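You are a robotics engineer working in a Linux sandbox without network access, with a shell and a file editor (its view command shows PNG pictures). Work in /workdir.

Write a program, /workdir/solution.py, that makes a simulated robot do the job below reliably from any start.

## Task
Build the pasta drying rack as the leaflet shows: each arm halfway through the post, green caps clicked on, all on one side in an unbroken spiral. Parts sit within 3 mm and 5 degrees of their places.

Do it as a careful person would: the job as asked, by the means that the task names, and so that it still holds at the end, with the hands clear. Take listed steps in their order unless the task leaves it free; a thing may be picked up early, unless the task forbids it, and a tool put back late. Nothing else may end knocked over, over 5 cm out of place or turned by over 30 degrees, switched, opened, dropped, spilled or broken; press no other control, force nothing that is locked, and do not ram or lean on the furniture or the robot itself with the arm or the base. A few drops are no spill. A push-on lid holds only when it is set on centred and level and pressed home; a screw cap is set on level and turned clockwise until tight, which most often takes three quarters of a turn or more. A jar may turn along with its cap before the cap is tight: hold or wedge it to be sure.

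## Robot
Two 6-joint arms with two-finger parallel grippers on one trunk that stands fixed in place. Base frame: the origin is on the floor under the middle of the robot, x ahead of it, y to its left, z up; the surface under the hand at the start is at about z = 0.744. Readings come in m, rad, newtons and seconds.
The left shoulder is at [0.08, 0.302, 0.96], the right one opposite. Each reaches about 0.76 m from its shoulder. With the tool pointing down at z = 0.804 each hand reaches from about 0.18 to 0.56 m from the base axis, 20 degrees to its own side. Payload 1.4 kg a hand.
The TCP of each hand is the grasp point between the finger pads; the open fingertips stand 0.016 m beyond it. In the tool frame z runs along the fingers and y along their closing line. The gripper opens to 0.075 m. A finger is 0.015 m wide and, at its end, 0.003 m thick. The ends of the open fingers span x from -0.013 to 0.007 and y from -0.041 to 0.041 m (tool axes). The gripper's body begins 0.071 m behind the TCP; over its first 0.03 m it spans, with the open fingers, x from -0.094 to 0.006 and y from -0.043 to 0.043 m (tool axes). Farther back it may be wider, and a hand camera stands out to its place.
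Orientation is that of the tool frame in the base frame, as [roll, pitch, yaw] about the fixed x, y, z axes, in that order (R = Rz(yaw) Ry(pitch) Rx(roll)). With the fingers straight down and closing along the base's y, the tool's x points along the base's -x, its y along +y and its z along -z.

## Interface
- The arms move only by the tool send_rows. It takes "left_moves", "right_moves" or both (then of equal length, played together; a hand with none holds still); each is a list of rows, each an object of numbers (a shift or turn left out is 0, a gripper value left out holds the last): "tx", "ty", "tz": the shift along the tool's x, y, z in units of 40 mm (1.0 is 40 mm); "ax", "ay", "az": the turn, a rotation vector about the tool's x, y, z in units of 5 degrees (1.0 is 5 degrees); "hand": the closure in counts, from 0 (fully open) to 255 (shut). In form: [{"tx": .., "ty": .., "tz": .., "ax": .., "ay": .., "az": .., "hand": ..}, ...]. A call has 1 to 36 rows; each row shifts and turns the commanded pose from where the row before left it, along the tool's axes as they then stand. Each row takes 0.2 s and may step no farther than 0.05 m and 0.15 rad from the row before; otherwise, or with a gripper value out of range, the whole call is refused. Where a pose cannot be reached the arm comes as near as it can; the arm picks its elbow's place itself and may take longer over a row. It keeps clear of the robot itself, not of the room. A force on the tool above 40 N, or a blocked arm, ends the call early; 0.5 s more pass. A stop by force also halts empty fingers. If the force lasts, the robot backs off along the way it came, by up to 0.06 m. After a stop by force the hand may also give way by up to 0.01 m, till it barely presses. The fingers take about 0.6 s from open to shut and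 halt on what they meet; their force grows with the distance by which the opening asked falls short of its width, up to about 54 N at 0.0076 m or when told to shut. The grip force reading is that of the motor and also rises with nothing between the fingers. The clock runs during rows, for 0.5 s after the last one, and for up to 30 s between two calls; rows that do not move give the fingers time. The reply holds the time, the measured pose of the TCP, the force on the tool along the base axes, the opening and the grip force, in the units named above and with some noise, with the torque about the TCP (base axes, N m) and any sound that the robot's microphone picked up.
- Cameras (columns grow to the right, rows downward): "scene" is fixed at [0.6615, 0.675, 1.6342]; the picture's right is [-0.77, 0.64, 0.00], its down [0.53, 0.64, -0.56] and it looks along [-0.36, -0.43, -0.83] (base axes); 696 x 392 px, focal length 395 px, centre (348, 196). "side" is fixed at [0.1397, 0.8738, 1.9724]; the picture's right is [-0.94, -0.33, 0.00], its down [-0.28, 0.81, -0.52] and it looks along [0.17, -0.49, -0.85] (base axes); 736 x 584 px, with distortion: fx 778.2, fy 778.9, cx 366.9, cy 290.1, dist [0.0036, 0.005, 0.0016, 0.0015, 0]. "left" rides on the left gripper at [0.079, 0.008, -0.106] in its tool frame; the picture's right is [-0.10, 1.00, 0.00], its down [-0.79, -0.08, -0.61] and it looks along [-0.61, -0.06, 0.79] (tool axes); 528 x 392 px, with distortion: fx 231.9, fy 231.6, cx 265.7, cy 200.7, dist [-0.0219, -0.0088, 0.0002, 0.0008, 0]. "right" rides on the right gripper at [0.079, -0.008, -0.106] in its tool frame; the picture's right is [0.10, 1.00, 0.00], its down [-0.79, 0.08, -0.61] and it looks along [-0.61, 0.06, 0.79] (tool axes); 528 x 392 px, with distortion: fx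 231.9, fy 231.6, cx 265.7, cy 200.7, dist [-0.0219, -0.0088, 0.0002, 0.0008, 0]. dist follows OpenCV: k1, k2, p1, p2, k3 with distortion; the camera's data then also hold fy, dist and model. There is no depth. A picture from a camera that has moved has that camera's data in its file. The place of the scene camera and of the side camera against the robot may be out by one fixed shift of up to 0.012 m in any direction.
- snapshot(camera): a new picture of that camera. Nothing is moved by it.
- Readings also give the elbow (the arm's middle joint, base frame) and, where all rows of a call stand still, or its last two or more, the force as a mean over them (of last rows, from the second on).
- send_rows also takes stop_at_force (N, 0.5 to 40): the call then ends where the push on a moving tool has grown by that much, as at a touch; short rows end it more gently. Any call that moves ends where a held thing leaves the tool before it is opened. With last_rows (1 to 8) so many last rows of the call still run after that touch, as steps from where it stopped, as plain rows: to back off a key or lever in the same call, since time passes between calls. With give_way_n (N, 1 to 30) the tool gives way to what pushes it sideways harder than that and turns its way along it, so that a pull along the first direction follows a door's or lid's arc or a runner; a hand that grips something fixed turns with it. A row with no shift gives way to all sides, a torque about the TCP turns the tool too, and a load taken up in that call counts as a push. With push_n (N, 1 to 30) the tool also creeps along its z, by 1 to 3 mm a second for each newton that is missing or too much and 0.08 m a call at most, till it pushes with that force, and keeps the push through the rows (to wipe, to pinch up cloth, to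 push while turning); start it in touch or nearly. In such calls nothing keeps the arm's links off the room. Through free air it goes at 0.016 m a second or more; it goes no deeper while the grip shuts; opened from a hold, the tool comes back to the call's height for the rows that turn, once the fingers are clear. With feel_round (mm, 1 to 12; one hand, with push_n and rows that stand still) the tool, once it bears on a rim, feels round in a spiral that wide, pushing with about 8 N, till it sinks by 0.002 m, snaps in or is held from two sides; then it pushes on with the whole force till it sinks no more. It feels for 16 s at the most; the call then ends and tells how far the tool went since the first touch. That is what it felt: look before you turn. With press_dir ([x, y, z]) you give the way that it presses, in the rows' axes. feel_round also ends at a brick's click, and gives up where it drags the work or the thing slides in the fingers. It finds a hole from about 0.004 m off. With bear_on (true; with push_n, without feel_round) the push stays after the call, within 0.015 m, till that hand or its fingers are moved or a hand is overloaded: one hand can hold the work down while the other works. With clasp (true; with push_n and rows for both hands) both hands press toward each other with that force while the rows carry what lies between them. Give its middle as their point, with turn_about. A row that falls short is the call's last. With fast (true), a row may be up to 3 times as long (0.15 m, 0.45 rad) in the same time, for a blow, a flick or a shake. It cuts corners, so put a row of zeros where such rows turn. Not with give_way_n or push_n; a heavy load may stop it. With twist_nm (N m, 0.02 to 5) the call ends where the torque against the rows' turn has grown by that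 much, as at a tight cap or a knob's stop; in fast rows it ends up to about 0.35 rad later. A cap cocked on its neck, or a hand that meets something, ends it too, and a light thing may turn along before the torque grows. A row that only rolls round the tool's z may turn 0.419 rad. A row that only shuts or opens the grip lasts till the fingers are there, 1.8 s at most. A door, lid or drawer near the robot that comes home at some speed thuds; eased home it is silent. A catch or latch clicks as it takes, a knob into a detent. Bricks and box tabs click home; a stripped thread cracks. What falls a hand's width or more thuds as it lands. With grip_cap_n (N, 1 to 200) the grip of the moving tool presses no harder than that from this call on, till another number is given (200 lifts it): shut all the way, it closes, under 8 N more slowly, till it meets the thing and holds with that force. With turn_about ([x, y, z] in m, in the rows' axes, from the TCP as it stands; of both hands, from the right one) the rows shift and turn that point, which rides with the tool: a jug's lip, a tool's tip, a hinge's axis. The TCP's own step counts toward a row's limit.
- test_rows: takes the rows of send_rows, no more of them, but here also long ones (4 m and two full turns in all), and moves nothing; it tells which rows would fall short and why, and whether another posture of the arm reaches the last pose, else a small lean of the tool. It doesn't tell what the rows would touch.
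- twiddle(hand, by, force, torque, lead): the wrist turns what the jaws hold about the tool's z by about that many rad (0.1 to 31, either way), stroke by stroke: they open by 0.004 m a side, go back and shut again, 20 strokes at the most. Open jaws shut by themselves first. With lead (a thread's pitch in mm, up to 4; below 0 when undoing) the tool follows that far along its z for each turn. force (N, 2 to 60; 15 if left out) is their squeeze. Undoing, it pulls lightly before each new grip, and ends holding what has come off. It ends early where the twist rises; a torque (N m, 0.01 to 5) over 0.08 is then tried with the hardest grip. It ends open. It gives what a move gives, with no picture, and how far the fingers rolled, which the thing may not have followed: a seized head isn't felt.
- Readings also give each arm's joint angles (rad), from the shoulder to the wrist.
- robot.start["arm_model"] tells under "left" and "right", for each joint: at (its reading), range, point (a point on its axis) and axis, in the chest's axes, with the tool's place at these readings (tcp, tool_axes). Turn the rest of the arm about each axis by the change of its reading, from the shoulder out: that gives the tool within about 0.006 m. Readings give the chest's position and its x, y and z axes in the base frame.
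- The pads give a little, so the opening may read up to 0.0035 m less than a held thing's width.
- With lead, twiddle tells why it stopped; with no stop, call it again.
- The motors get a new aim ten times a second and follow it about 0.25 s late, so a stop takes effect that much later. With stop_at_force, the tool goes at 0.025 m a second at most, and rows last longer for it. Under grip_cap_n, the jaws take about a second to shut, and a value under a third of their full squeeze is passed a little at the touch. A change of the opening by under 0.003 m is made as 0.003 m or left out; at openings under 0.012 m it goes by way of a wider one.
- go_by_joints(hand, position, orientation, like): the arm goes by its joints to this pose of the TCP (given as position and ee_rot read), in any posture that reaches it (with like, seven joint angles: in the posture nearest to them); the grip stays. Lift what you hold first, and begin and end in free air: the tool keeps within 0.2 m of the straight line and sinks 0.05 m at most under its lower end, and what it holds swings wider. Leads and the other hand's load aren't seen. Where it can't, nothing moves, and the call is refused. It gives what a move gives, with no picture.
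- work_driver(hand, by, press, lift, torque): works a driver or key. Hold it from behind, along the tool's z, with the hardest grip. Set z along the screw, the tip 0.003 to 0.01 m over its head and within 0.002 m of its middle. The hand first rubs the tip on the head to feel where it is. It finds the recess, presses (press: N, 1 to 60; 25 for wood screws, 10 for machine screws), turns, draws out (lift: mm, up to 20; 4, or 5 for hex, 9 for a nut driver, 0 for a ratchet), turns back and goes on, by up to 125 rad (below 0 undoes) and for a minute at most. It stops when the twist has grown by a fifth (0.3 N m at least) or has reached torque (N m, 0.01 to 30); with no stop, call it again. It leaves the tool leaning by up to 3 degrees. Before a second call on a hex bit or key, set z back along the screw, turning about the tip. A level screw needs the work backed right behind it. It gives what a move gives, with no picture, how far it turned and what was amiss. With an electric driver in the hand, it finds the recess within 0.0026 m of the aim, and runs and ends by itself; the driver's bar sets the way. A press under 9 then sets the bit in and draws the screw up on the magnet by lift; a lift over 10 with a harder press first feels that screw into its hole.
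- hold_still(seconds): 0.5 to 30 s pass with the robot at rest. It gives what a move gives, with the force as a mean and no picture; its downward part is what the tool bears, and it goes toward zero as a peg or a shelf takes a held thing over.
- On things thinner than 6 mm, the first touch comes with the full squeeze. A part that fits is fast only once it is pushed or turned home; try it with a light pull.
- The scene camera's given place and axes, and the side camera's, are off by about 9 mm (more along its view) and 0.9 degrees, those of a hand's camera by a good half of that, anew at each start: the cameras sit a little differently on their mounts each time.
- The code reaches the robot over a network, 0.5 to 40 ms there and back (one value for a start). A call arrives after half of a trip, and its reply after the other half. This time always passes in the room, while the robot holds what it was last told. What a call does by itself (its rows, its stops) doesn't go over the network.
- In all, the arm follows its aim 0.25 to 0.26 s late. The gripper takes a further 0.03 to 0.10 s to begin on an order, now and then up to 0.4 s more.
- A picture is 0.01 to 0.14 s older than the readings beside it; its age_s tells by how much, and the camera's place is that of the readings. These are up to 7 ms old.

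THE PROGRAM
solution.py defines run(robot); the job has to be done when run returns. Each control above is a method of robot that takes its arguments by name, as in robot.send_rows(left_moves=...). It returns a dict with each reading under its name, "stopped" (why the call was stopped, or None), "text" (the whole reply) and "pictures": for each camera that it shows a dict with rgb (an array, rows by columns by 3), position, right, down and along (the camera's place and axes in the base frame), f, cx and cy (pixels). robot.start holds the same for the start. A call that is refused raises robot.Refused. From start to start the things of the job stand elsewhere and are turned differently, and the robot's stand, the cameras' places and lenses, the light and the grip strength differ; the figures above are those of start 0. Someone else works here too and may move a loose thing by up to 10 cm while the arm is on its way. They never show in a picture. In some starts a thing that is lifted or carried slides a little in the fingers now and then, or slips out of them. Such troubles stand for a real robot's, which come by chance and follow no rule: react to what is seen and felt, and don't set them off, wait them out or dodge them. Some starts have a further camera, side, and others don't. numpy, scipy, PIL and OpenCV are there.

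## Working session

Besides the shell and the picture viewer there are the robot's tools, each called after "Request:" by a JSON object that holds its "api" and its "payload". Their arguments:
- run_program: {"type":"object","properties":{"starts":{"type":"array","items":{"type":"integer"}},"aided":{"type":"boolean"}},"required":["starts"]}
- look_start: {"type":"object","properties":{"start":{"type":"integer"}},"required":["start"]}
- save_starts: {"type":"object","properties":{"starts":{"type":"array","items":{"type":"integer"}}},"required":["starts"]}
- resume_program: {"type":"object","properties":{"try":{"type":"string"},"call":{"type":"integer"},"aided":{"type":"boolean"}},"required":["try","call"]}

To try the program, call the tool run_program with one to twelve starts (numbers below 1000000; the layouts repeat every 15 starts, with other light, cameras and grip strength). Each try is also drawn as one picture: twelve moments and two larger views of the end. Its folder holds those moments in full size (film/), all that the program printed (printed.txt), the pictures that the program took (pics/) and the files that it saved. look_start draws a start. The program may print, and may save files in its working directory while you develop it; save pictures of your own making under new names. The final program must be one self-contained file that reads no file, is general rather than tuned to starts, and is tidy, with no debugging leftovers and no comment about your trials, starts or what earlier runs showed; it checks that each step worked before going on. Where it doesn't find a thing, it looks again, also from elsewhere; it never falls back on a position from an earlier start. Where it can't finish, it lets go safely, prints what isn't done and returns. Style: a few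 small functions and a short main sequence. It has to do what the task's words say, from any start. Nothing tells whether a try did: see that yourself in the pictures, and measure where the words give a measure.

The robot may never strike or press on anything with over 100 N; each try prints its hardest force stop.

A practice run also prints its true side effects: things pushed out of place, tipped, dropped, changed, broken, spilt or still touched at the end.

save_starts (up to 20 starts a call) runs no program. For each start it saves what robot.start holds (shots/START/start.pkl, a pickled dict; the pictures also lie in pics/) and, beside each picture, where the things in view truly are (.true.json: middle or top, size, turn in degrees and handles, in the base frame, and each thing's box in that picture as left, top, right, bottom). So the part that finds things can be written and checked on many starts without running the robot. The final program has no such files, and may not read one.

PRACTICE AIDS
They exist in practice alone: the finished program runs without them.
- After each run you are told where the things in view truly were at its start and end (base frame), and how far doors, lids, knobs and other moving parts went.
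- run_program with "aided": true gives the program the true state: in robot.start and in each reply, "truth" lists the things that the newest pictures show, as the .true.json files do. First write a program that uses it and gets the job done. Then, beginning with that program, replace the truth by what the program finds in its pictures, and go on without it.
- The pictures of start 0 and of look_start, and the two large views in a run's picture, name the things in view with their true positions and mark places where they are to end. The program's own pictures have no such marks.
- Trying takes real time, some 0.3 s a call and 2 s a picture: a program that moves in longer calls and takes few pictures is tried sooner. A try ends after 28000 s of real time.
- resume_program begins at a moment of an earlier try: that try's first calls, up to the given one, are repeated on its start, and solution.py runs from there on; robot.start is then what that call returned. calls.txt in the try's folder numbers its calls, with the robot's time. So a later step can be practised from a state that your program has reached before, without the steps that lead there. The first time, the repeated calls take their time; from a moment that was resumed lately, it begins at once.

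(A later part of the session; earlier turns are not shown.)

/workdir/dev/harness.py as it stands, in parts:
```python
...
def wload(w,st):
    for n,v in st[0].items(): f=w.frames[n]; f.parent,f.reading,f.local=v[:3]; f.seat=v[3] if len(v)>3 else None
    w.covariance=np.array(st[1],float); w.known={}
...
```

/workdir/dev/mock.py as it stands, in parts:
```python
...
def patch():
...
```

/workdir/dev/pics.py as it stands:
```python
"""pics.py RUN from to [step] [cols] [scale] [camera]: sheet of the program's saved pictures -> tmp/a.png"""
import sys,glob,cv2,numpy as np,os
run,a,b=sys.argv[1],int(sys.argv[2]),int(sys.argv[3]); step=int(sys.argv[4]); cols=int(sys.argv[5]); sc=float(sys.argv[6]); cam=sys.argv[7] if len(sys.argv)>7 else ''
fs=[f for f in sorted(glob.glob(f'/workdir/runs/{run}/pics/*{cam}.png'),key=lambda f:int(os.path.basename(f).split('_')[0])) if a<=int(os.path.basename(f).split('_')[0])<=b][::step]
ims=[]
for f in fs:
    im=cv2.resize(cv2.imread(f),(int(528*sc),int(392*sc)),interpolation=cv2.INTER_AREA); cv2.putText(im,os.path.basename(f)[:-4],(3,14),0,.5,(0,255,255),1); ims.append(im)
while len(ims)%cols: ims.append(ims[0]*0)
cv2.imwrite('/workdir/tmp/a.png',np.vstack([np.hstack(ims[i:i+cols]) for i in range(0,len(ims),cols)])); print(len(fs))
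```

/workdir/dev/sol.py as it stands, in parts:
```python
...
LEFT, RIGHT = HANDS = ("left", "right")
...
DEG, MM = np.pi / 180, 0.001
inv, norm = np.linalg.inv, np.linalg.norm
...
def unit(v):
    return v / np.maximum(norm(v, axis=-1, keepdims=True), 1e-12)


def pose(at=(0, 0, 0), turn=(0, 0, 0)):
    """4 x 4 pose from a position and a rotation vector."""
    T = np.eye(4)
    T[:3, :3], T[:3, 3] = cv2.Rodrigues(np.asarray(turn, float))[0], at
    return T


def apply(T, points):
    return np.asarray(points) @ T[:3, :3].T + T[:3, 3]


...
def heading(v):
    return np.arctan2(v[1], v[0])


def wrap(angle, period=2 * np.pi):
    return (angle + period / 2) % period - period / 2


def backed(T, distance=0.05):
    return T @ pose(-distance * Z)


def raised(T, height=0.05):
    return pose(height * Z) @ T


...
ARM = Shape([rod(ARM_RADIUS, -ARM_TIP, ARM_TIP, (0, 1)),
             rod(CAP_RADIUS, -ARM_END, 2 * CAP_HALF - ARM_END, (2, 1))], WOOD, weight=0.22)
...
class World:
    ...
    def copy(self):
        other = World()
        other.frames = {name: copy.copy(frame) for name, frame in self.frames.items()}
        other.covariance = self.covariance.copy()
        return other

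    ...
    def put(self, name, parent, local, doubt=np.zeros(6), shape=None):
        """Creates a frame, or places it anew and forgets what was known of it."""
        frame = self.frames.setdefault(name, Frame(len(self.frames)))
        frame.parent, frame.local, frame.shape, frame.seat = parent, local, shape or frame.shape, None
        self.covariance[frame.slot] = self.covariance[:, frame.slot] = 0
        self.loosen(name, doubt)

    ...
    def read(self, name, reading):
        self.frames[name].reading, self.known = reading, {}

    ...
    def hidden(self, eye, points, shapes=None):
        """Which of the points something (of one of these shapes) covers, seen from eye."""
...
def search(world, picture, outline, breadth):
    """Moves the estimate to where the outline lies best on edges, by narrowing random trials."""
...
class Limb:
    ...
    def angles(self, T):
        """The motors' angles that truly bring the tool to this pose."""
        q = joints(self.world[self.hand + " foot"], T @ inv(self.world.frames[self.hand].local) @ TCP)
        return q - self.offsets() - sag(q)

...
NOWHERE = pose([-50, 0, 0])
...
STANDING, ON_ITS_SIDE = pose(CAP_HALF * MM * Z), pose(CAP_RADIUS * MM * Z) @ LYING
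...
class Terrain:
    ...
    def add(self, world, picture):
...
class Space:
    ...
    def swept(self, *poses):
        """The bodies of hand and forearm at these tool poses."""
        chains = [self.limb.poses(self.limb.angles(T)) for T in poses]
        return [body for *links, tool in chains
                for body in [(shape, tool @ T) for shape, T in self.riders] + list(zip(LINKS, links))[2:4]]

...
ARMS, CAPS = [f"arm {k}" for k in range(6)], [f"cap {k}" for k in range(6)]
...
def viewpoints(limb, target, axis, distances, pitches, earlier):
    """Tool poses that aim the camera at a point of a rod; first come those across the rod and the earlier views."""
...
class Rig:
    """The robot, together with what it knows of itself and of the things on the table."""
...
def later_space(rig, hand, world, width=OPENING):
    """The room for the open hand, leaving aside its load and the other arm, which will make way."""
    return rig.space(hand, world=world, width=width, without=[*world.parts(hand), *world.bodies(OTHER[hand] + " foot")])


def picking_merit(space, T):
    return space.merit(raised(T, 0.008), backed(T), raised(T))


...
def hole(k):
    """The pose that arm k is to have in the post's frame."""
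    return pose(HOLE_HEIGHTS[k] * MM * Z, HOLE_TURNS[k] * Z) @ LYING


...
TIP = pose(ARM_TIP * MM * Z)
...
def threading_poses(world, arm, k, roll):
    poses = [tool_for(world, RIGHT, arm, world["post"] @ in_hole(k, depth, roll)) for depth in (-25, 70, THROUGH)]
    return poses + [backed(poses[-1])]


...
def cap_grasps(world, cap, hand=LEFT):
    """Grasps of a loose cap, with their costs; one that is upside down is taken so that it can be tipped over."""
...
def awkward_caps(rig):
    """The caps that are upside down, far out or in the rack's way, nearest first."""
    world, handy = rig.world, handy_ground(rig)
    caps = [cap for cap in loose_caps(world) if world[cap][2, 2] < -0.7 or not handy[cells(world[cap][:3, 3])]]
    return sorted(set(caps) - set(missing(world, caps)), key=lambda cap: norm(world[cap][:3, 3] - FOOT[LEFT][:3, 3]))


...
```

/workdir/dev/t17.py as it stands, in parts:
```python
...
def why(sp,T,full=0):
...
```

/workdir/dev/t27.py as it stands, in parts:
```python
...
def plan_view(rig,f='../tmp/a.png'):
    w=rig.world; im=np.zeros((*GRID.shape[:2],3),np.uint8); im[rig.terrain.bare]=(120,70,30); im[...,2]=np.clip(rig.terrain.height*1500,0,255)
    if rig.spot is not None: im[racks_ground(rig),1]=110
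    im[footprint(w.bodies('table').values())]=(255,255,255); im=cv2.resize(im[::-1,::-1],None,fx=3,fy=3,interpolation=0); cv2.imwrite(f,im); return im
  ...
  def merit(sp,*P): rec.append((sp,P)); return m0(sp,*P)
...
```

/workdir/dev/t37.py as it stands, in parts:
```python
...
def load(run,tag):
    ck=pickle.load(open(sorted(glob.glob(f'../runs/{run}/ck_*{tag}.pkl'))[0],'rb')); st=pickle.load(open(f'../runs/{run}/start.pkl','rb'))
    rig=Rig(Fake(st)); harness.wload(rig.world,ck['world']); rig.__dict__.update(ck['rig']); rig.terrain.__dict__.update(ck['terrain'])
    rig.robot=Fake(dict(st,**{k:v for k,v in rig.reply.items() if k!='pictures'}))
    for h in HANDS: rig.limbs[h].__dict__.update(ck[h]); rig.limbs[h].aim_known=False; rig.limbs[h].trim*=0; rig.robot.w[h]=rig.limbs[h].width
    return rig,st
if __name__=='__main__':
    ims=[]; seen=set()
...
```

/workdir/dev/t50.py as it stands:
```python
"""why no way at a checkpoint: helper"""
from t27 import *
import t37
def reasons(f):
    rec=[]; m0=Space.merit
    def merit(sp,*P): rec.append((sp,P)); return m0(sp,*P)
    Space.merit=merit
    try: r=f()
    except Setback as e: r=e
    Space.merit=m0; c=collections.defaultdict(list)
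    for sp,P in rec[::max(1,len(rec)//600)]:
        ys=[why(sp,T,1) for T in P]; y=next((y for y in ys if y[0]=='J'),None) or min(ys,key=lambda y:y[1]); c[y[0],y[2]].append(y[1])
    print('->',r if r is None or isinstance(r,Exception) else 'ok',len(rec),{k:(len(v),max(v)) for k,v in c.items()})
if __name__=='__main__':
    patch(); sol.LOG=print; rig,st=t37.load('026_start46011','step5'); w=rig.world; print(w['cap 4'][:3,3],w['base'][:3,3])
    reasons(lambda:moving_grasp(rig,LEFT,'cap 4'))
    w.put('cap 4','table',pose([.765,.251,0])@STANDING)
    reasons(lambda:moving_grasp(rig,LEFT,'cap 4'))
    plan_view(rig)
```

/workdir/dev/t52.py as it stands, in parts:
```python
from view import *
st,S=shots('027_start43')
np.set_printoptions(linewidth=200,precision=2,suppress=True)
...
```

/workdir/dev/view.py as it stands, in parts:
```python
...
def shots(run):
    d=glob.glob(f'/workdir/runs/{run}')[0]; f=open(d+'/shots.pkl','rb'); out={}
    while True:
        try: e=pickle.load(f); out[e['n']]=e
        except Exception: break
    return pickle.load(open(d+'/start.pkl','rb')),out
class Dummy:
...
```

View /workdir/tmp/a.png

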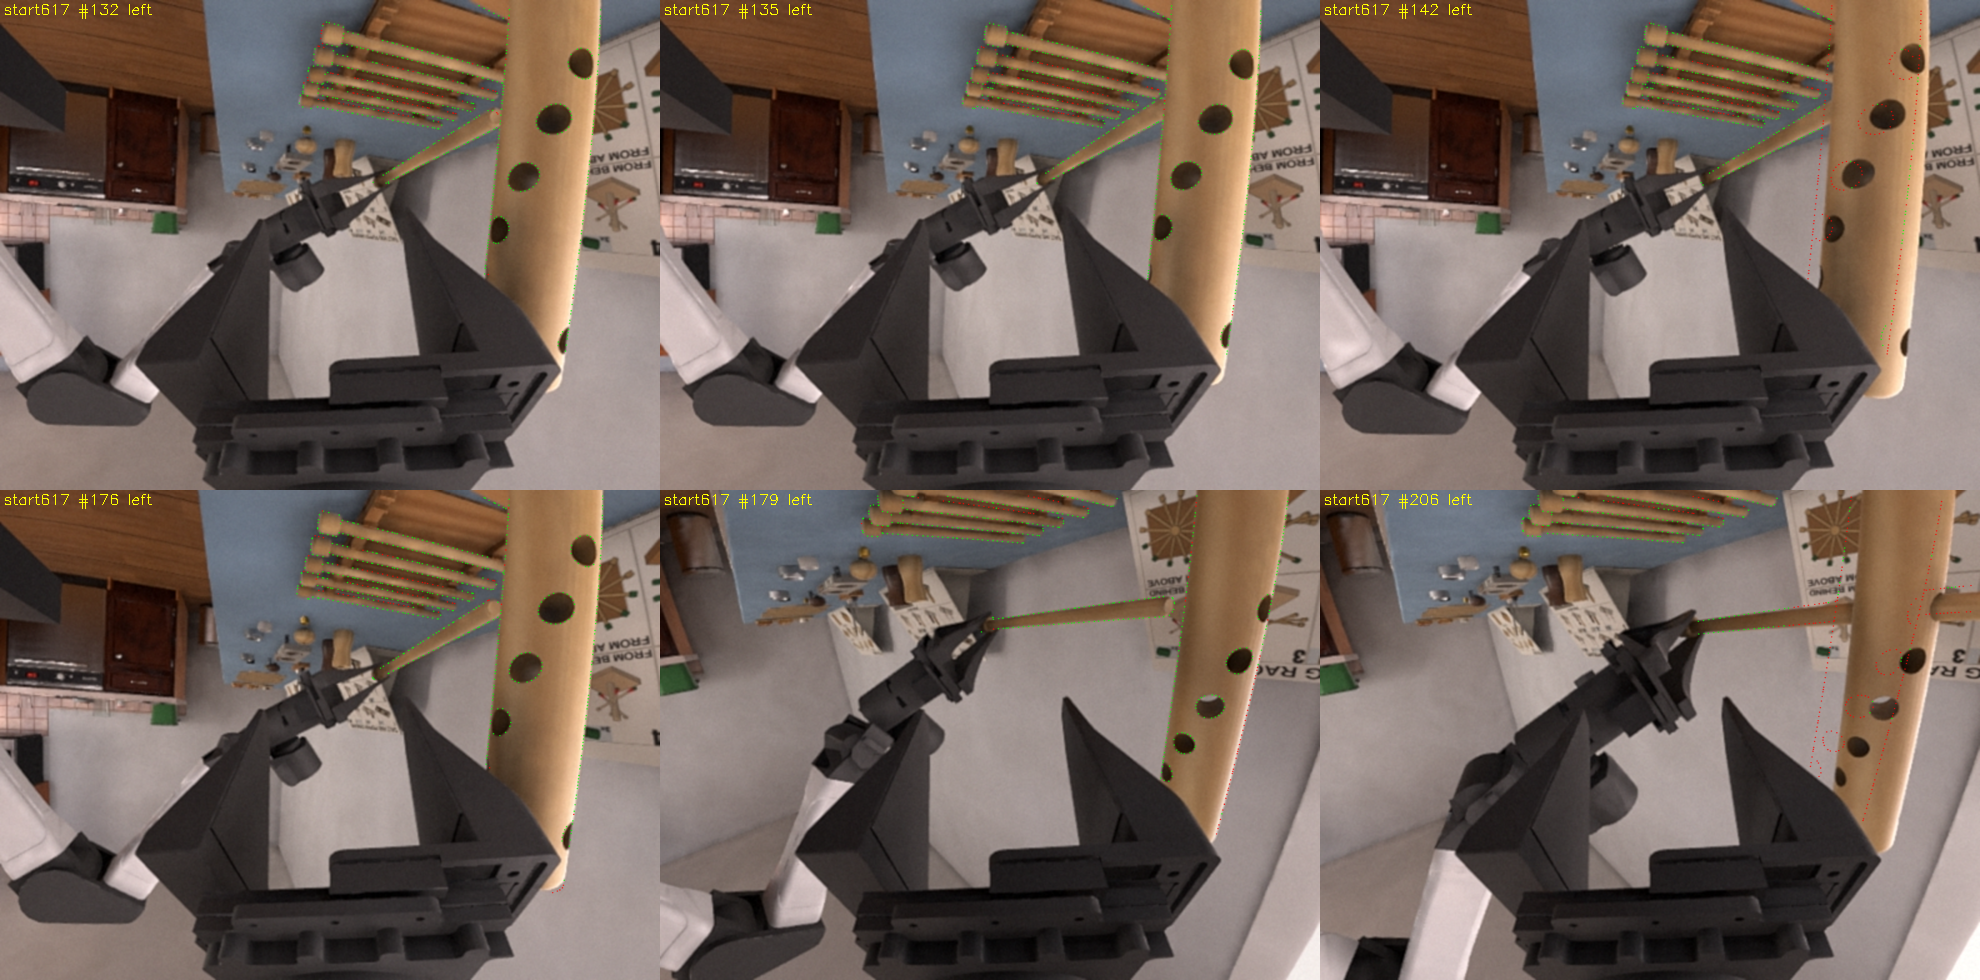

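```bash
cd /workdir/dev && cat > t56.py <<'E'
from view import *
import re,sol
sol.TRACE=lambda *a:None
rows=[]
for d in sorted(glob.glob('/workdir/runs/'+sys.argv[1])):
    run=d.split('/')[-1]
    try: L=open(d+'/out.txt').read().splitlines(); st,S=shots(run)
    except Exception: continue
    rig=Rig(Dummy(st)); w=rig.world; cur=None
    for l in L:
        m=re.search(r'^ARM (\d) (-?\d+)',l)
        if m: k=int(m[1])
        m=re.search(r'best thread (arm \d)',l)
        if m: cur=dict(run=run,k=k,arm=m[1],see=[],dabs=[],strokes=0,back=0,end='')
        if cur is None: continue
        m=re.search(r'see#(\d+) left',l)
        if m:
            if not cur['see']: rows.append(cur)
            if int(m[1]) not in cur['see']: cur['see'].append(int(m[1]))
        if 'hand over' in l or 'rake' in l: cur=None; continue
        if ' dab' in l: cur['dabs'].append([float(x) for x in l.split('[')[-1].strip('] ').split()])
        m=re.search(r'  thread (-?\d+) \[(.*)\]',l)
        if m: cur['strokes']+=1; cur.setdefault('th',[]).append([float(x) for x in m[2].split()])
        if 'SETBACK' in l: cur['end']=l[17:50]; cur=None
        elif l.startswith('STEP') or 'best hold' in l: cur=None
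    for c in rows:
        if c['run']==run and len(c['see'])>=2:
            c['eyes']=[]
            for n in c['see'][:2]:
                harness.wload(w,S[n]['world']); H=w['post']@hole(c['k']); ax=H[:3,2]; r=w['left camera'][:3,3]-(w[c['arm']]@TIP)[:3,3]
                c['eyes'].append((int(wrap(heading(r)-heading(ax))/DEG),int(np.arcsin(unit(r)[2])/DEG),int(norm(r)/MM))); c['head']=int(heading(ax)/DEG); c['post']=w['post'][:2,3]
rows=[c for c in rows if 'eyes' in c and c['dabs']]
pickle.dump(rows,open('/workdir/tmp/thr.pkl','wb')); print(len(rows))
E
python3 t56.py "02[3-9]_*"; cat > t57.py <<'E'
import pickle,numpy as np,collections
R=pickle.load(open('/workdir/tmp/thr.pkl','rb'))
def lat(c):
    K=8*np.eye(3)
    for az,el,d in c['eyes']:
        a,e=np.radians([az,el]); u=np.array([np.cos(a)*np.cos(e),np.sin(a)*np.cos(e),np.sin(e)]); K=K+(np.eye(3)-np.outer(u,u))/(d/1e3)**2
    return np.sqrt(np.diag(np.linalg.inv(K)))
for c in R: c['d']=lat(c)
def table(key,edges):
    for a,b in zip(edges,edges[1:]):
        s=[c for c in R if a<=key(c)<b]
        if s: print(f'  {a}..{b}: n={len(s)} multi={sum(len(c["dabs"])>1 for c in s)} dabs={np.mean([len(c["dabs"]) for c in s]):.2f} strokes>5={sum(c["strokes"]>5 for c in s)} |y|={np.mean([abs(c["dabs"][-1][1]) for c in s]):.2f} |x|={np.mean([abs(c["dabs"][-1][0]) for c in s]):.2f}')
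print('lateral doubt'); table(lambda c:c['d'][1],[0,.15,.18,.21,.25,.3,.4])
print('heading'); table(lambda c:c['head'],[0,45,60,75,90,100,110,130])
print('last eye az'); table(lambda c:abs(c['eyes'][1][0]),[0,30,45,60,75,90,120,181])
print('last eye el'); table(lambda c:c['eyes'][1][1],[-20,10,30,50,65,91])
print('max el'); table(lambda c:max(e[1] for e in c['eyes']),[-20,10,30,50,65,91])
for c in R:
    if len(c['dabs'])>1 or c['strokes']>5 or c['end']: print(c['run'],'k',c['k'],'h',c['head'],c['eyes'],np.round(c['d'],2),'dabs',len(c['dabs']),'str',c['strokes'],c['end'])
E
python3 t57.py
```

```text
232
lateral doubt
  0.15..0.18: n=34 multi=0 dabs=1.00 strokes>5=1 |y|=0.56 |x|=1.56
  0.18..0.21: n=18 multi=0 dabs=1.00 strokes>5=0 |y|=0.55 |x|=1.41
  0.21..0.25: n=70 multi=5 dabs=1.09 strokes>5=1 |y|=0.75 |x|=1.23
  0.25..0.3: n=108 multi=16 dabs=1.69 strokes>5=1 |y|=1.00 |x|=1.16
  0.3..0.4: n=2 multi=0 dabs=1.00 strokes>5=0 |y|=1.20 |x|=0.35
heading
  0..45: n=5 multi=1 dabs=1.20 strokes>5=0 |y|=1.44 |x|=0.64
  45..60: n=44 multi=9 dabs=2.45 strokes>5=1 |y|=1.24 |x|=1.00
  60..75: n=11 multi=1 dabs=1.09 strokes>5=0 |y|=0.32 |x|=1.00
  75..90: n=63 multi=6 dabs=1.10 strokes>5=0 |y|=0.97 |x|=1.26
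  90..100: n=7 multi=0 dabs=1.00 strokes>5=0 |y|=0.50 |x|=0.73
  100..110: n=62 multi=4 dabs=1.13 strokes>5=2 |y|=0.59 |x|=1.55
  110..130: n=39 multi=0 dabs=1.00 strokes>5=0 |y|=0.61 |x|=1.34
last eye az
  30..45: n=82 multi=8 dabs=1.11 strokes>5=0 |y|=0.73 |x|=1.14
  45..60: n=132 multi=12 dabs=1.53 strokes>5=3 |y|=0.84 |x|=1.33
  60..75: n=16 multi=0 dabs=1.00 strokes>5=0 |y|=0.95 |x|=1.22
  120..181: n=2 multi=1 dabs=1.50 strokes>5=0 |y|=2.10 |x|=1.05
last eye el
  -20..10: n=155 multi=16 dabs=1.48 strokes>5=2 |y|=0.91 |x|=1.09
  10..30: n=66 multi=5 dabs=1.09 strokes>5=1 |y|=0.65 |x|=1.54
  30..50: n=10 multi=0 dabs=1.00 strokes>5=0 |y|=0.50 |x|=1.97
  65..91: n=1 multi=0 dabs=1.00 strokes>5=0 |y|=2.70 |x|=1.40
max el
  -20..10: n=143 multi=15 dabs=1.44 strokes>5=1 |y|=0.92 |x|=1.08
  10..30: n=78 multi=6 dabs=1.22 strokes>5=2 |y|=0.67 |x|=1.48
  30..50: n=10 multi=0 dabs=1.00 strokes>5=0 |y|=0.50 |x|=1.97
  65..91: n=1 multi=0 dabs=1.00 strokes>5=0 |y|=2.70 |x|=1.40
023_start3001 k 0 h 40 [(142, 18, 195), (123, 17, 191)] [0.23 0.25 0.16] dabs 2 str 4 
023_start3001 k 2 h 100 [(40, 20, 222), (40, 19, 225)] [0.27 0.24 0.18] dabs 2 str 4 
023_start5013 k 2 h 105 [(36, 20, 219), (37, 20, 216)] [0.28 0.23 0.18] dabs 2 str 4 
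023_start6004 k 1 h 48 [(52, 0, 294), (52, 0, 291)] [0.26 0.3  0.18] dabs 7 str 0 arm 0 is stuck in the mouth of it
023_start6004 k 1 h 48 [(53, 0, 225), (53, 0, 223)] [0.24 0.3  0.14] dabs 12 str 0 arm 0 and post did not go togethe
023_start6004 k 1 h 48 [(52, 0, 224), (52, 0, 222)] [0.25 0.29 0.14] dabs 12 str 0 arm 0 and post did not go togethe
023_start6004 k 1 h 48 [(52, 0, 224), (53, 0, 222)] [0.24 0.29 0.14] dabs 12 str 0 arm 2 and post did not go togethe
023_start6004 k 1 h 48 [(52, 20, 295), (52, 0, 221)] [0.24 0.28 0.16] dabs 12 str 0 arm 2 and post did not go togethe
023_start6004 k 1 h 48 [(51, 0, 295), (52, 0, 292)] [0.26 0.3  0.18] dabs 12 str 0 arm 0 and post did not go togethe
023_start7010 k 1 h 79 [(42, 0, 175), (43, -1, 173)] [0.27 0.25 0.12] dabs 2 str 4 
023_start8016 k 3 h 50 [(51, 0, 172), (52, -1, 169)] [0.24 0.29 0.11] dabs 2 str 4 
026_start40003 k 5 h 109 [(-32, 2, 167), (52, 21, 288)] [0.21 0.17 0.14] dabs 1 str 6 
026_start41011 k 1 h 70 [(33, 0, 216), (51, 19, 216)] [0.25 0.23 0.15] dabs 2 str 4 
026_start41011 k 2 h 100 [(-45, 0, 171), (-45, 0, 169)] [0.26 0.26 0.11] dabs 1 str 0 arm 2 and post did not go togethe
026_start41011 k 4 h 79 [(41, -1, 168), (43, -1, 165)] [0.27 0.25 0.11] dabs 2 str 4 
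026_start42002 k 0 h 107 [(-49, 0, 175), (-50, -2, 170)] [0.25 0.28 0.12] dabs 5 str 0 arm 0 is stuck in the mouth of it
026_start43008 k 3 h 47 [(55, 2, 215), (54, 2, 214)] [0.23 0.3  0.14] dabs 1 str 24 arm 3 is stuck in the post') ['mo
026_start46011 k 3 h 47 [(53, 0, 171), (55, 0, 171)] [0.23 0.29 0.11] dabs 2 str 4 
026_start50008 k 3 h 49 [(55, 2, 172), (56, 2, 169)] [0.22 0.3  0.11] dabs 2 str 4 
026_start50008 k 4 h 80 [(41, 0, 167), (43, 0, 167)] [0.27 0.25 0.11] dabs 2 str 4 
027_start25 k 4 h 79 [(44, 1, 166), (45, 1, 164)] [0.26 0.26 0.11] dabs 2 str 4 
027_start29 k 4 h 78 [(42, 0, 219), (43, 0, 215)] [0.28 0.26 0.14] dabs 2 str 4 
027_start36 k 4 h 79 [(42, 1, 160), (43, 0, 158)] [0.27 0.25 0.11] dabs 2 str 4 
029_start617 k 0 h 107 [(34, 20, 220), (34, 21, 218)] [0.29 0.22 0.18] dabs 3 str 0 arm 0 is stuck in the mouth of it
029_start617 k 0 h 107 [(34, 20, 219), (55, 0, 223)] [0.24 0.24 0.15] dabs 1 str 18 arm 0 is stuck in the post') ['mo
```

```bash
cd /workdir/dev && grep -n "POST_RADIUS.*=\|HOLE_RADIUS\|ARM_RADIUS.*=" ../src/b_shapes.py | head -4; cat > t58.py <<'E'
from t27 import *
import t37,view,glob
patch(); sol.TRACE=lambda *a:None
R=pickle.load(open('/workdir/tmp/thr.pkl','rb'))
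def state(c):
    rig,st=t37.load(c['run'],'step4'); _,S=view.shots(c['run']); w=rig.world
    harness.wload(w,S[c['see'][0]]['world']); w.known={}
    for h in HANDS: rig.limbs[h].q=rig.limbs[h].angles(w[h])
    rig.limbs[RIGHT].width=.0186; rig.limbs[LEFT].width=2*abs(w.frames['left finger 1'].reading[1,3])
    arm,k=c['arm'],c['k']; roll=heading((inv(w['post']@hole(k))@w[arm])[:3,0])/DEG
    return rig,rig.space(RIGHT).swept(*threading_poses(w,arm,k,roll))
def polar(w,c,eye):
    r=eye-(w[c['arm']]@TIP)[:3,3]; return int(wrap(heading(r)-heading(w[c['arm']][:3,2]))/DEG),int(round(np.arcsin(unit(r)[2])/DEG)),int(norm(r)/MM)
if __name__=='__main__':
  for run,k in [('029_start617',0),('027_start25',4),('027_start25',3),('026_start50008',3),('026_start42002',0),('027_start29',5),('027_start43',1)]:
    c=next(c for c in R if c['run']==run and c['k']==k); rig,way=state(c); w=rig.world; name=c['arm']; hand=LEFT
    points, space = apply(w[name], [TIP[:3, 3], 0.8 * TIP[:3, 3]]), rig.space(hand, reserved=way)
    others = w.copy(); others.put(hand + " foot", None, NOWHERE); others.frames[name].shape=None; ok=collections.defaultdict(set)
    for T in viewpoints(rig.limbs[hand], points.mean(0), w[name][:3, 2], (.18,.23,.3),(0,20,40,58,74), []):
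        others.put(hand,None,T); cam=others['left camera']; x,y,z=apply(inv(cam),points).T
        if ((np.abs(x) < 0.95 * z) & (np.abs(y) < 0.72 * z)).all() and not others.hidden(cam[:3,3],points).any() and space.merit(T)>.012:
            r=cam[:3,3]-points.mean(0); ok[int(round(np.arcsin(unit(r)[2])/DEG))].add(polar(w,c,cam[:3,3])[0]//5*5)
    print(run,k,c['head'],np.round(c['post'],2)); [print('   el',e,sorted(v)) for e,v in sorted(ok.items())]
E
python3 t58.py
```

```text
57:POST_RADIUS, POST_TOP, TENON_HALF, TENON_LENGTH = 19, 269, 12, 26
58:HOLE_RADIUS, HOLE_HEIGHTS, HOLE_TURNS = 6.5, 122 + 24 * np.arange(6), np.arange(15, 180, 30) * DEG
59:ARM_RADIUS, ARM_TIP, ARM_END = 6, 132, 140
72:            y, z = HOLE_RADIUS * np.cos(a), HOLE_RADIUS * np.sin(a)
029_start617 0 107 [0.52 0.04]
   el 0 [-30, 30, 50, 55, 75]
   el 20 [-30, 30, 55, 75]
   el 40 [30, 55]
027_start25 4 79 [ 0.52 -0.01]
   el 1 [40, 60, 80, 85, 100]
   el 2 [45]
   el 21 [40, 60, 80]
027_start25 3 49 [ 0.52 -0.01]
   el 1 [30, 50, 70, 90, 110, 130]
   el 2 [55, 75]
   el 21 [30, 50, 70, 90, 110]
026_start50008 3 49 [ 0.45 -0.02]
   el 1 [30, 50, 70, 90, 110, 130]
   el 2 [50, 70, 90, 110, 130]
   el 21 [30, 50, 70, 90, 110, 130]
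   el 22 [50, 70, 90, 110]
   el 41 [30, 50, 70, 90, 110, 130]
026_start42002 0 107 [ 0.47 -0.01]
   el 0 [-50, -30, 30]
   el 20 [-30, 30, 50, 55, 75]
   el 40 [30, 55]
027_start29 5 110 [0.48 0.01]
   el 0 [-35, 30, 50, 70]
   el 20 [30, 50]
027_start43 1 53 [0.47 0.04]
   el 0 [45, 65, 85, 105, 125]
   el 20 [25, 45, 65, 85, 105]
   el 40 [25, 45, 65, 85]
```

```bash
cd /workdir && grep -n "rake\|move cap\|hand over" runs/029_start620/out.txt | cut -c1-150; cd dev; cat > t59.py <<'E'
from t50 import *
patch(); sol.TRACE=lambda *a:None
for tag in ('step4','step5'):
  rig,st=t37.load('029_start620',tag); w=rig.world
  cap=min(CAPS,key=lambda c:norm(w[c][:2,3]-[.71,.25])); print(tag,cap,w[cap][:3,3],awkward_caps(rig),rig.spot)
  for xy in ([.721,.26],[.708,.251],[.7,.25],[.69,.245],[.676,.242]):
    w.put(cap,'table',pose([*xy,0])@STANDING); sp=later_space(rig,LEFT,w)
    ms=sorted((picking_merit(sp,w[cap]@g) for _,g in cap_grasps(w,cap)),reverse=True)
    print(xy,cap in awkward_caps(rig),np.round(np.array(ms[:5])/MM,1))
E
python3 t59.py; python3 - <<'E'
import glob,re
n=[];
for d in sorted(glob.glob('/workdir/runs/02[3-9]_*')):
    try: t=open(d+'/out.txt').read()
    except: continue
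    if 'STEP 3' in t and 'STEP 2' in t: n.append(t[t.index('STEP 2 '):t.index('STEP 3 ')].count(' dab'))
print(n)
E
```

```text
155:  best hand over arm 0 (18, -5)
174:  best rake in cap 3 (5, 1)
175:rake -20 150 [719. 259.] [-59. -12.]
192:  best hand over arm 0 (18, -5)
step4 cap 3 [0.72  0.26  0.744] ['cap 3'] [0.505 0.04 ]
[0.721, 0.26] True [-44.  -49.3 -49.3 -49.3 -49.3]
[0.708, 0.251] True [-39.3 -40.3 -43.4 -44.1 -49.3]
[0.7, 0.25] False [-20.3 -21.3 -22.3 -41.1 -41.9]
[0.69, 0.245] False [  9.   -2.3  -3.3  -7.8 -21.3]
[0.676, 0.242] False [9.  8.8 8.7 5.2 4.2]
step5 cap 3 [0.674 0.242 0.744] [] [0.505 0.04 ]
[0.721, 0.26] True [-41.6 -42.5 -43.5 -49.5 -49.5]
[0.708, 0.251] True [-33.  -34.  -41.4 -41.5 -43.2]
[0.7, 0.25] False [-14.  -14.9 -15.9 -34.  -34.9]
[0.69, 0.245] False [  8.9  -1.5  -2.4  -3.4 -21.5]
[0.676, 0.242] False [8.9 8.9 8.6 8.6 8.5]
[2, 1, 3, 3, 1, 1, 1, 1, 1, 2, 1, 1, 1, 13, 2, 1, 1, 1, 1, 1, 1, 1, 1, 1, 1, 1, 5, 1, 1, 1, 2, 1, 1, 1, 1, 1, 1, 1, 1, 1, 1, 1, 1, 1, 1]
```

```bash
cd /workdir && ls runs/028_start620/pics/*.png | xargs -n1 basename | sed 's/.png//g' | sort -n | head -60 | tr '\n' ' '; ls runs/028_start628/pics/*scene.png | xargs -n1 basename | sort -n | tr '\n' ' '; for s in 615 616 618 619 620 621 622 625 627 629; do echo -n "$s: "; ls runs/028_start$s/pics/*scene.png | xargs -n1 basename | sed 's/_scene.png//' | sort -n | tr '\n' ' '; echo; done
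```

```text
000_left 000_right 000_scene 000_side 006_scene 007_side 008_left 010_right 012_left 014_right 017_left 019_right 022_left 024_right 029_left 032_left 038_left 041_right 044_right 047_right 053_right 058_right 062_left 063_right 068_left 070_left 077_left 081_left 086_right 089_right 095_right 098_left 102_left 104_left 111_left 115_right 119_right 121_right 130_right 132_left 135_left 139_left 145_left 147_left 149_left 152_left 154_left 156_left 159_left 166_left 168_left 174_right 176_right 187_left 191_left 193_left 197_left 201_right 203_right 209_right 000_scene.png 006_scene.png 518_scene.png 584_scene.png 596_scene.png 618_scene.png 675_scene.png 615: 000 006 
616: 000 006 
618: 000 006 550 
619: 000 006 395 
620: 000 006 230 931 938 950 962 1030 
621: 000 006 152 217 
622: 000 006 
625: 000 006 287 358 429 441 849 
627: 000 006 
629: 000 006 294 
```

```bash
cd /workdir/dev; grep -n "def plan_view" -A12 t27.py | cut -c1-250; cat > t60.py <<'E'
from t50 import *
patch(); sol.TRACE=lambda *a:None
rig,st=t37.load('029_start620','step4'); w=rig.world; cap='cap 3'
sp=later_space(rig,LEFT,w)
gs=cap_grasps(w,cap)
for i in range(0,len(gs),7): print([ (lambda y:(y[0],y[1]) if y[0]!='J' else ('J',y[2]))(min((why(sp,T,1) for T in (raised(w[cap]@g,.008),backed(w[cap]@g),raised(w[cap]@g))),key=lambda y:-99 if y[0]=='J' else y[1])) for _,g in gs[i:i+7]])
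im=plan_view(rig); h=np.clip(rig.terrain.height*940,0,255)[::-1,::-1]; h=cv2.resize(h,im.shape[1::-1],interpolation=0); im[...,2]=np.maximum(h,(im[...,1]>200)*255); cv2.imwrite('../tmp/b.png',im)
E
python3 t60.py; python3 view.py "029_start620" "[6,14,18]" 3 1 raw; python3 -c "
import cv2,numpy as np
a=cv2.imread('/workdir/tmp/a.png'); b=cv2.imread('/workdir/tmp/b.png'); b=cv2.copyMakeBorder(b,0,0,0,max(0,a.shape[1]-b.shape[1]),0); cv2.imwrite('/workdir/tmp/a.png',np.vstack([a,b]))"
```

```text
4:def plan_view(rig,f='../tmp/a.png'):
5-    w=rig.world; im=np.zeros((*GRID.shape[:2],3),np.uint8); im[rig.terrain.bare]=(120,70,30); im[...,2]=np.clip(rig.terrain.height*1500,0,255)
6-    if rig.spot is not None: im[racks_ground(rig),1]=110
7-    im[footprint(w.bodies('table').values())]=(255,255,255); im=cv2.resize(im[::-1,::-1],None,fx=3,fy=3,interpolation=0); cv2.imwrite(f,im); return im
8-if __name__=='__main__':
9-  patch(); ims=[]; fit0=sol.fit; m0=Space.merit; b0=sol.best_of; rec=[]
10-  def merit(sp,*P): rec.append((sp,P)); return m0(sp,*P)
11-  def bo(*a,**k): rec.clear(); return b0(*a,**k)
12-  r0=sol.rake
13-  def rk(*a):
14-    try: r0(*a)
15-    except NoWay as e: raise Setback(str(e))
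16-  sol.rake=rk; Space.merit=merit; sol.best_of=bo
[('J', 2), ('J', 2), ('J', 2), ('J', 2), ('J', 2), ('J', 2), ('J', 2)]
[('J', 2), ('J', 2), ('J', 2), ('J', 2), ('J', 2), ('J', 2), ('J', 2)]
[('J', 2), ('J', 2), ('J', 2), ('J', 2), ('J', 2), ('J', 2), ('J', 2)]
[('J', 2), ('J', 2), ('J', 2), ('J', 2), ('J', 2), ('J', 2), ('J', 2)]
[('J', 2), ('J', 2), ('J', 2), ('J', 2), ('J', 2), ('J', 2), ('J', 2)]
[('J', 2), ('J', 2), ('J', 2), ('J', 2), ('J', 2), ('J', 2), ('J', 2)]
[('g', -72), ('g', -53), ('g', -72), ('J', 2), ('J', 2), ('J', 2), ('J', 2)]
[('g', -71), ('g', -52), ('g', -70), ('J', 2), ('J', 2), ('J', 2), ('J', 2)]
```

View /workdir/tmp/a.png

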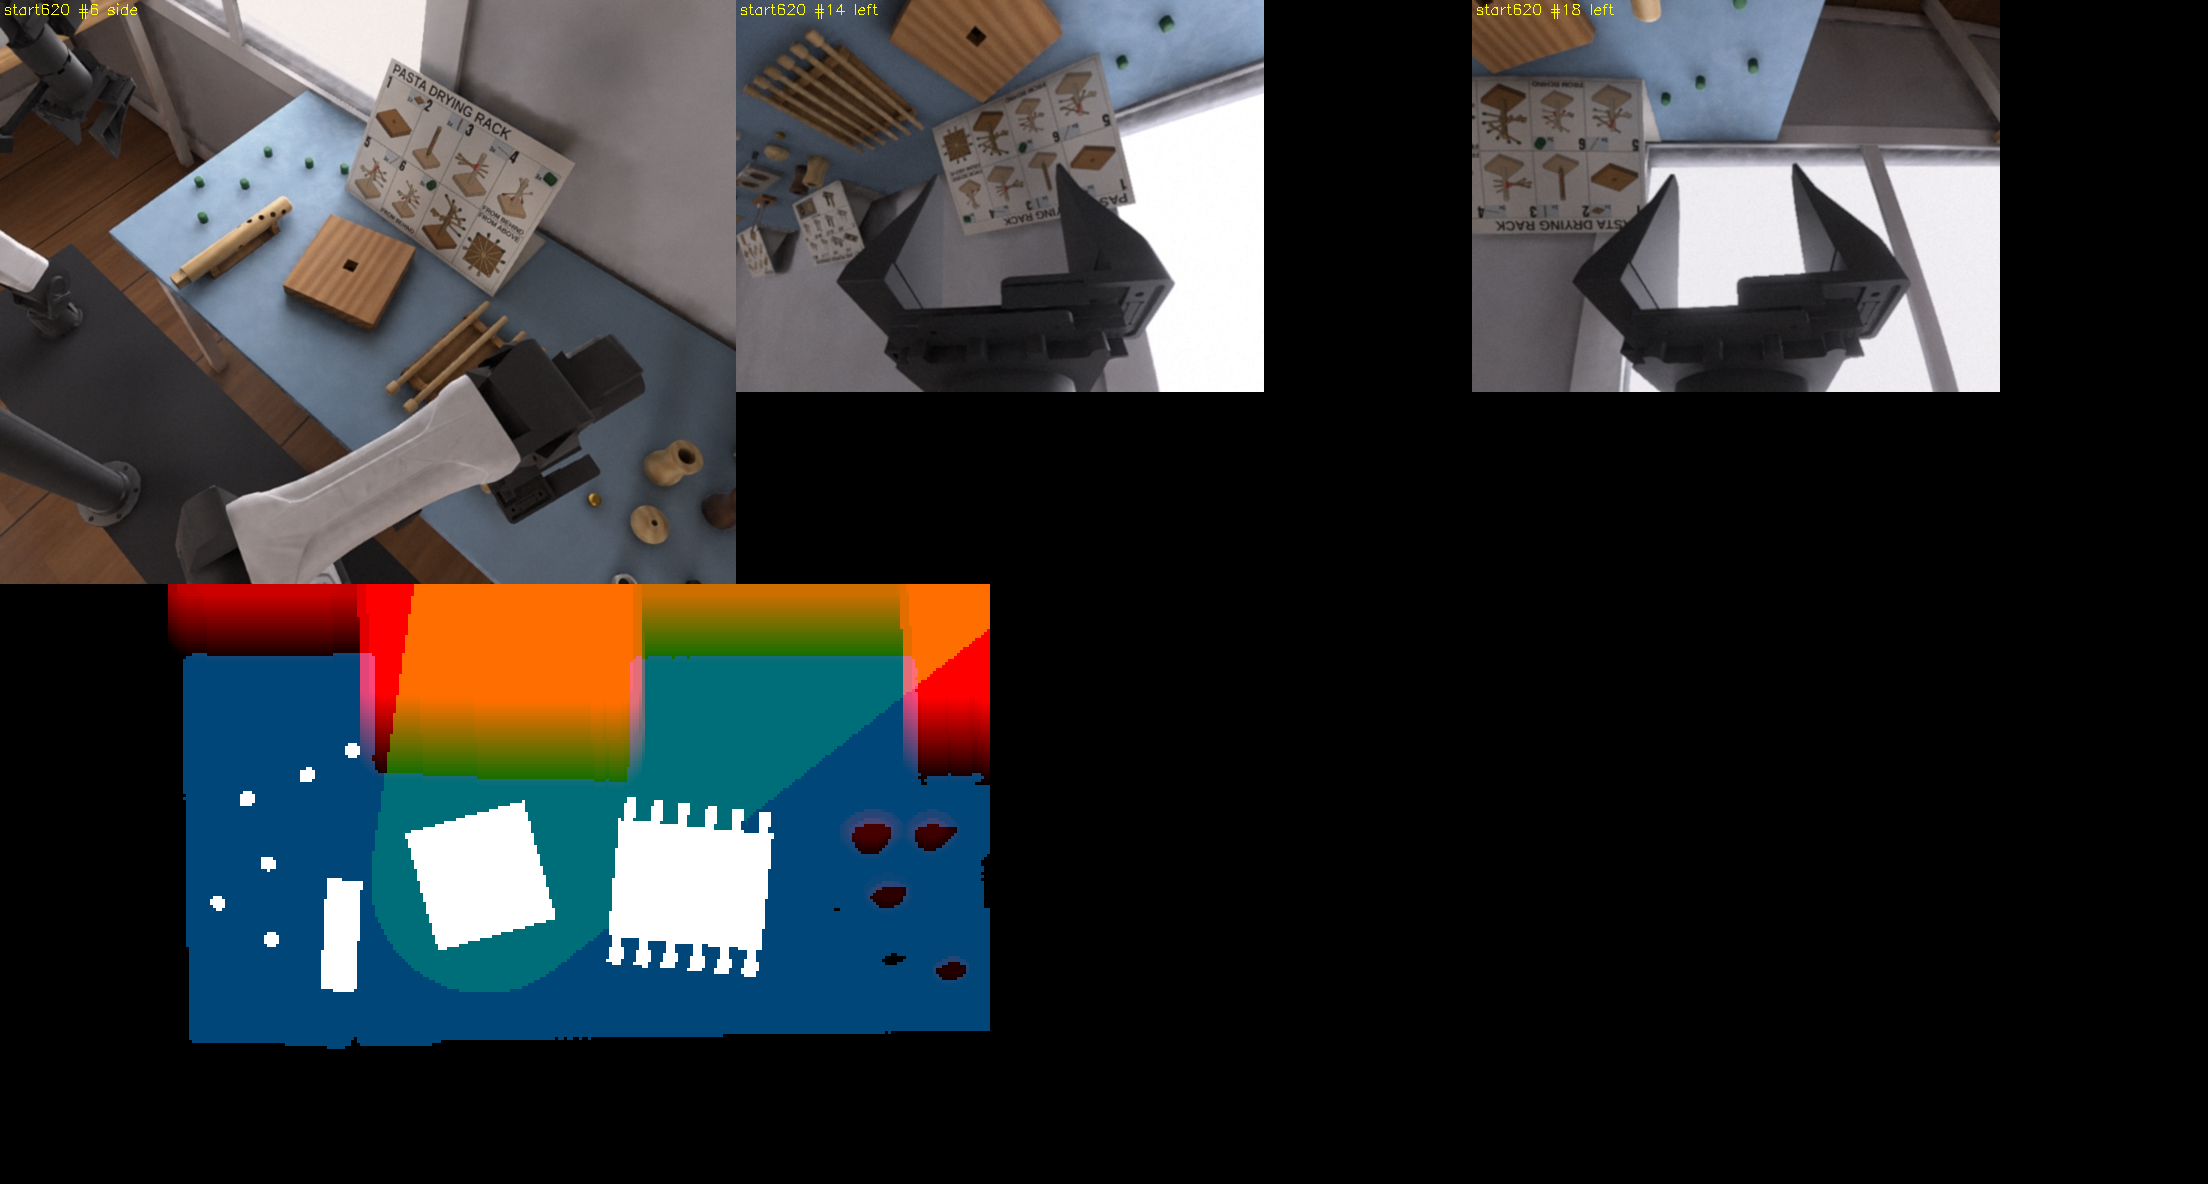

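```bash
cd /workdir && python3 dev/pics.py 028_start628 500 690 1 9 0.42
```

```text
70
```

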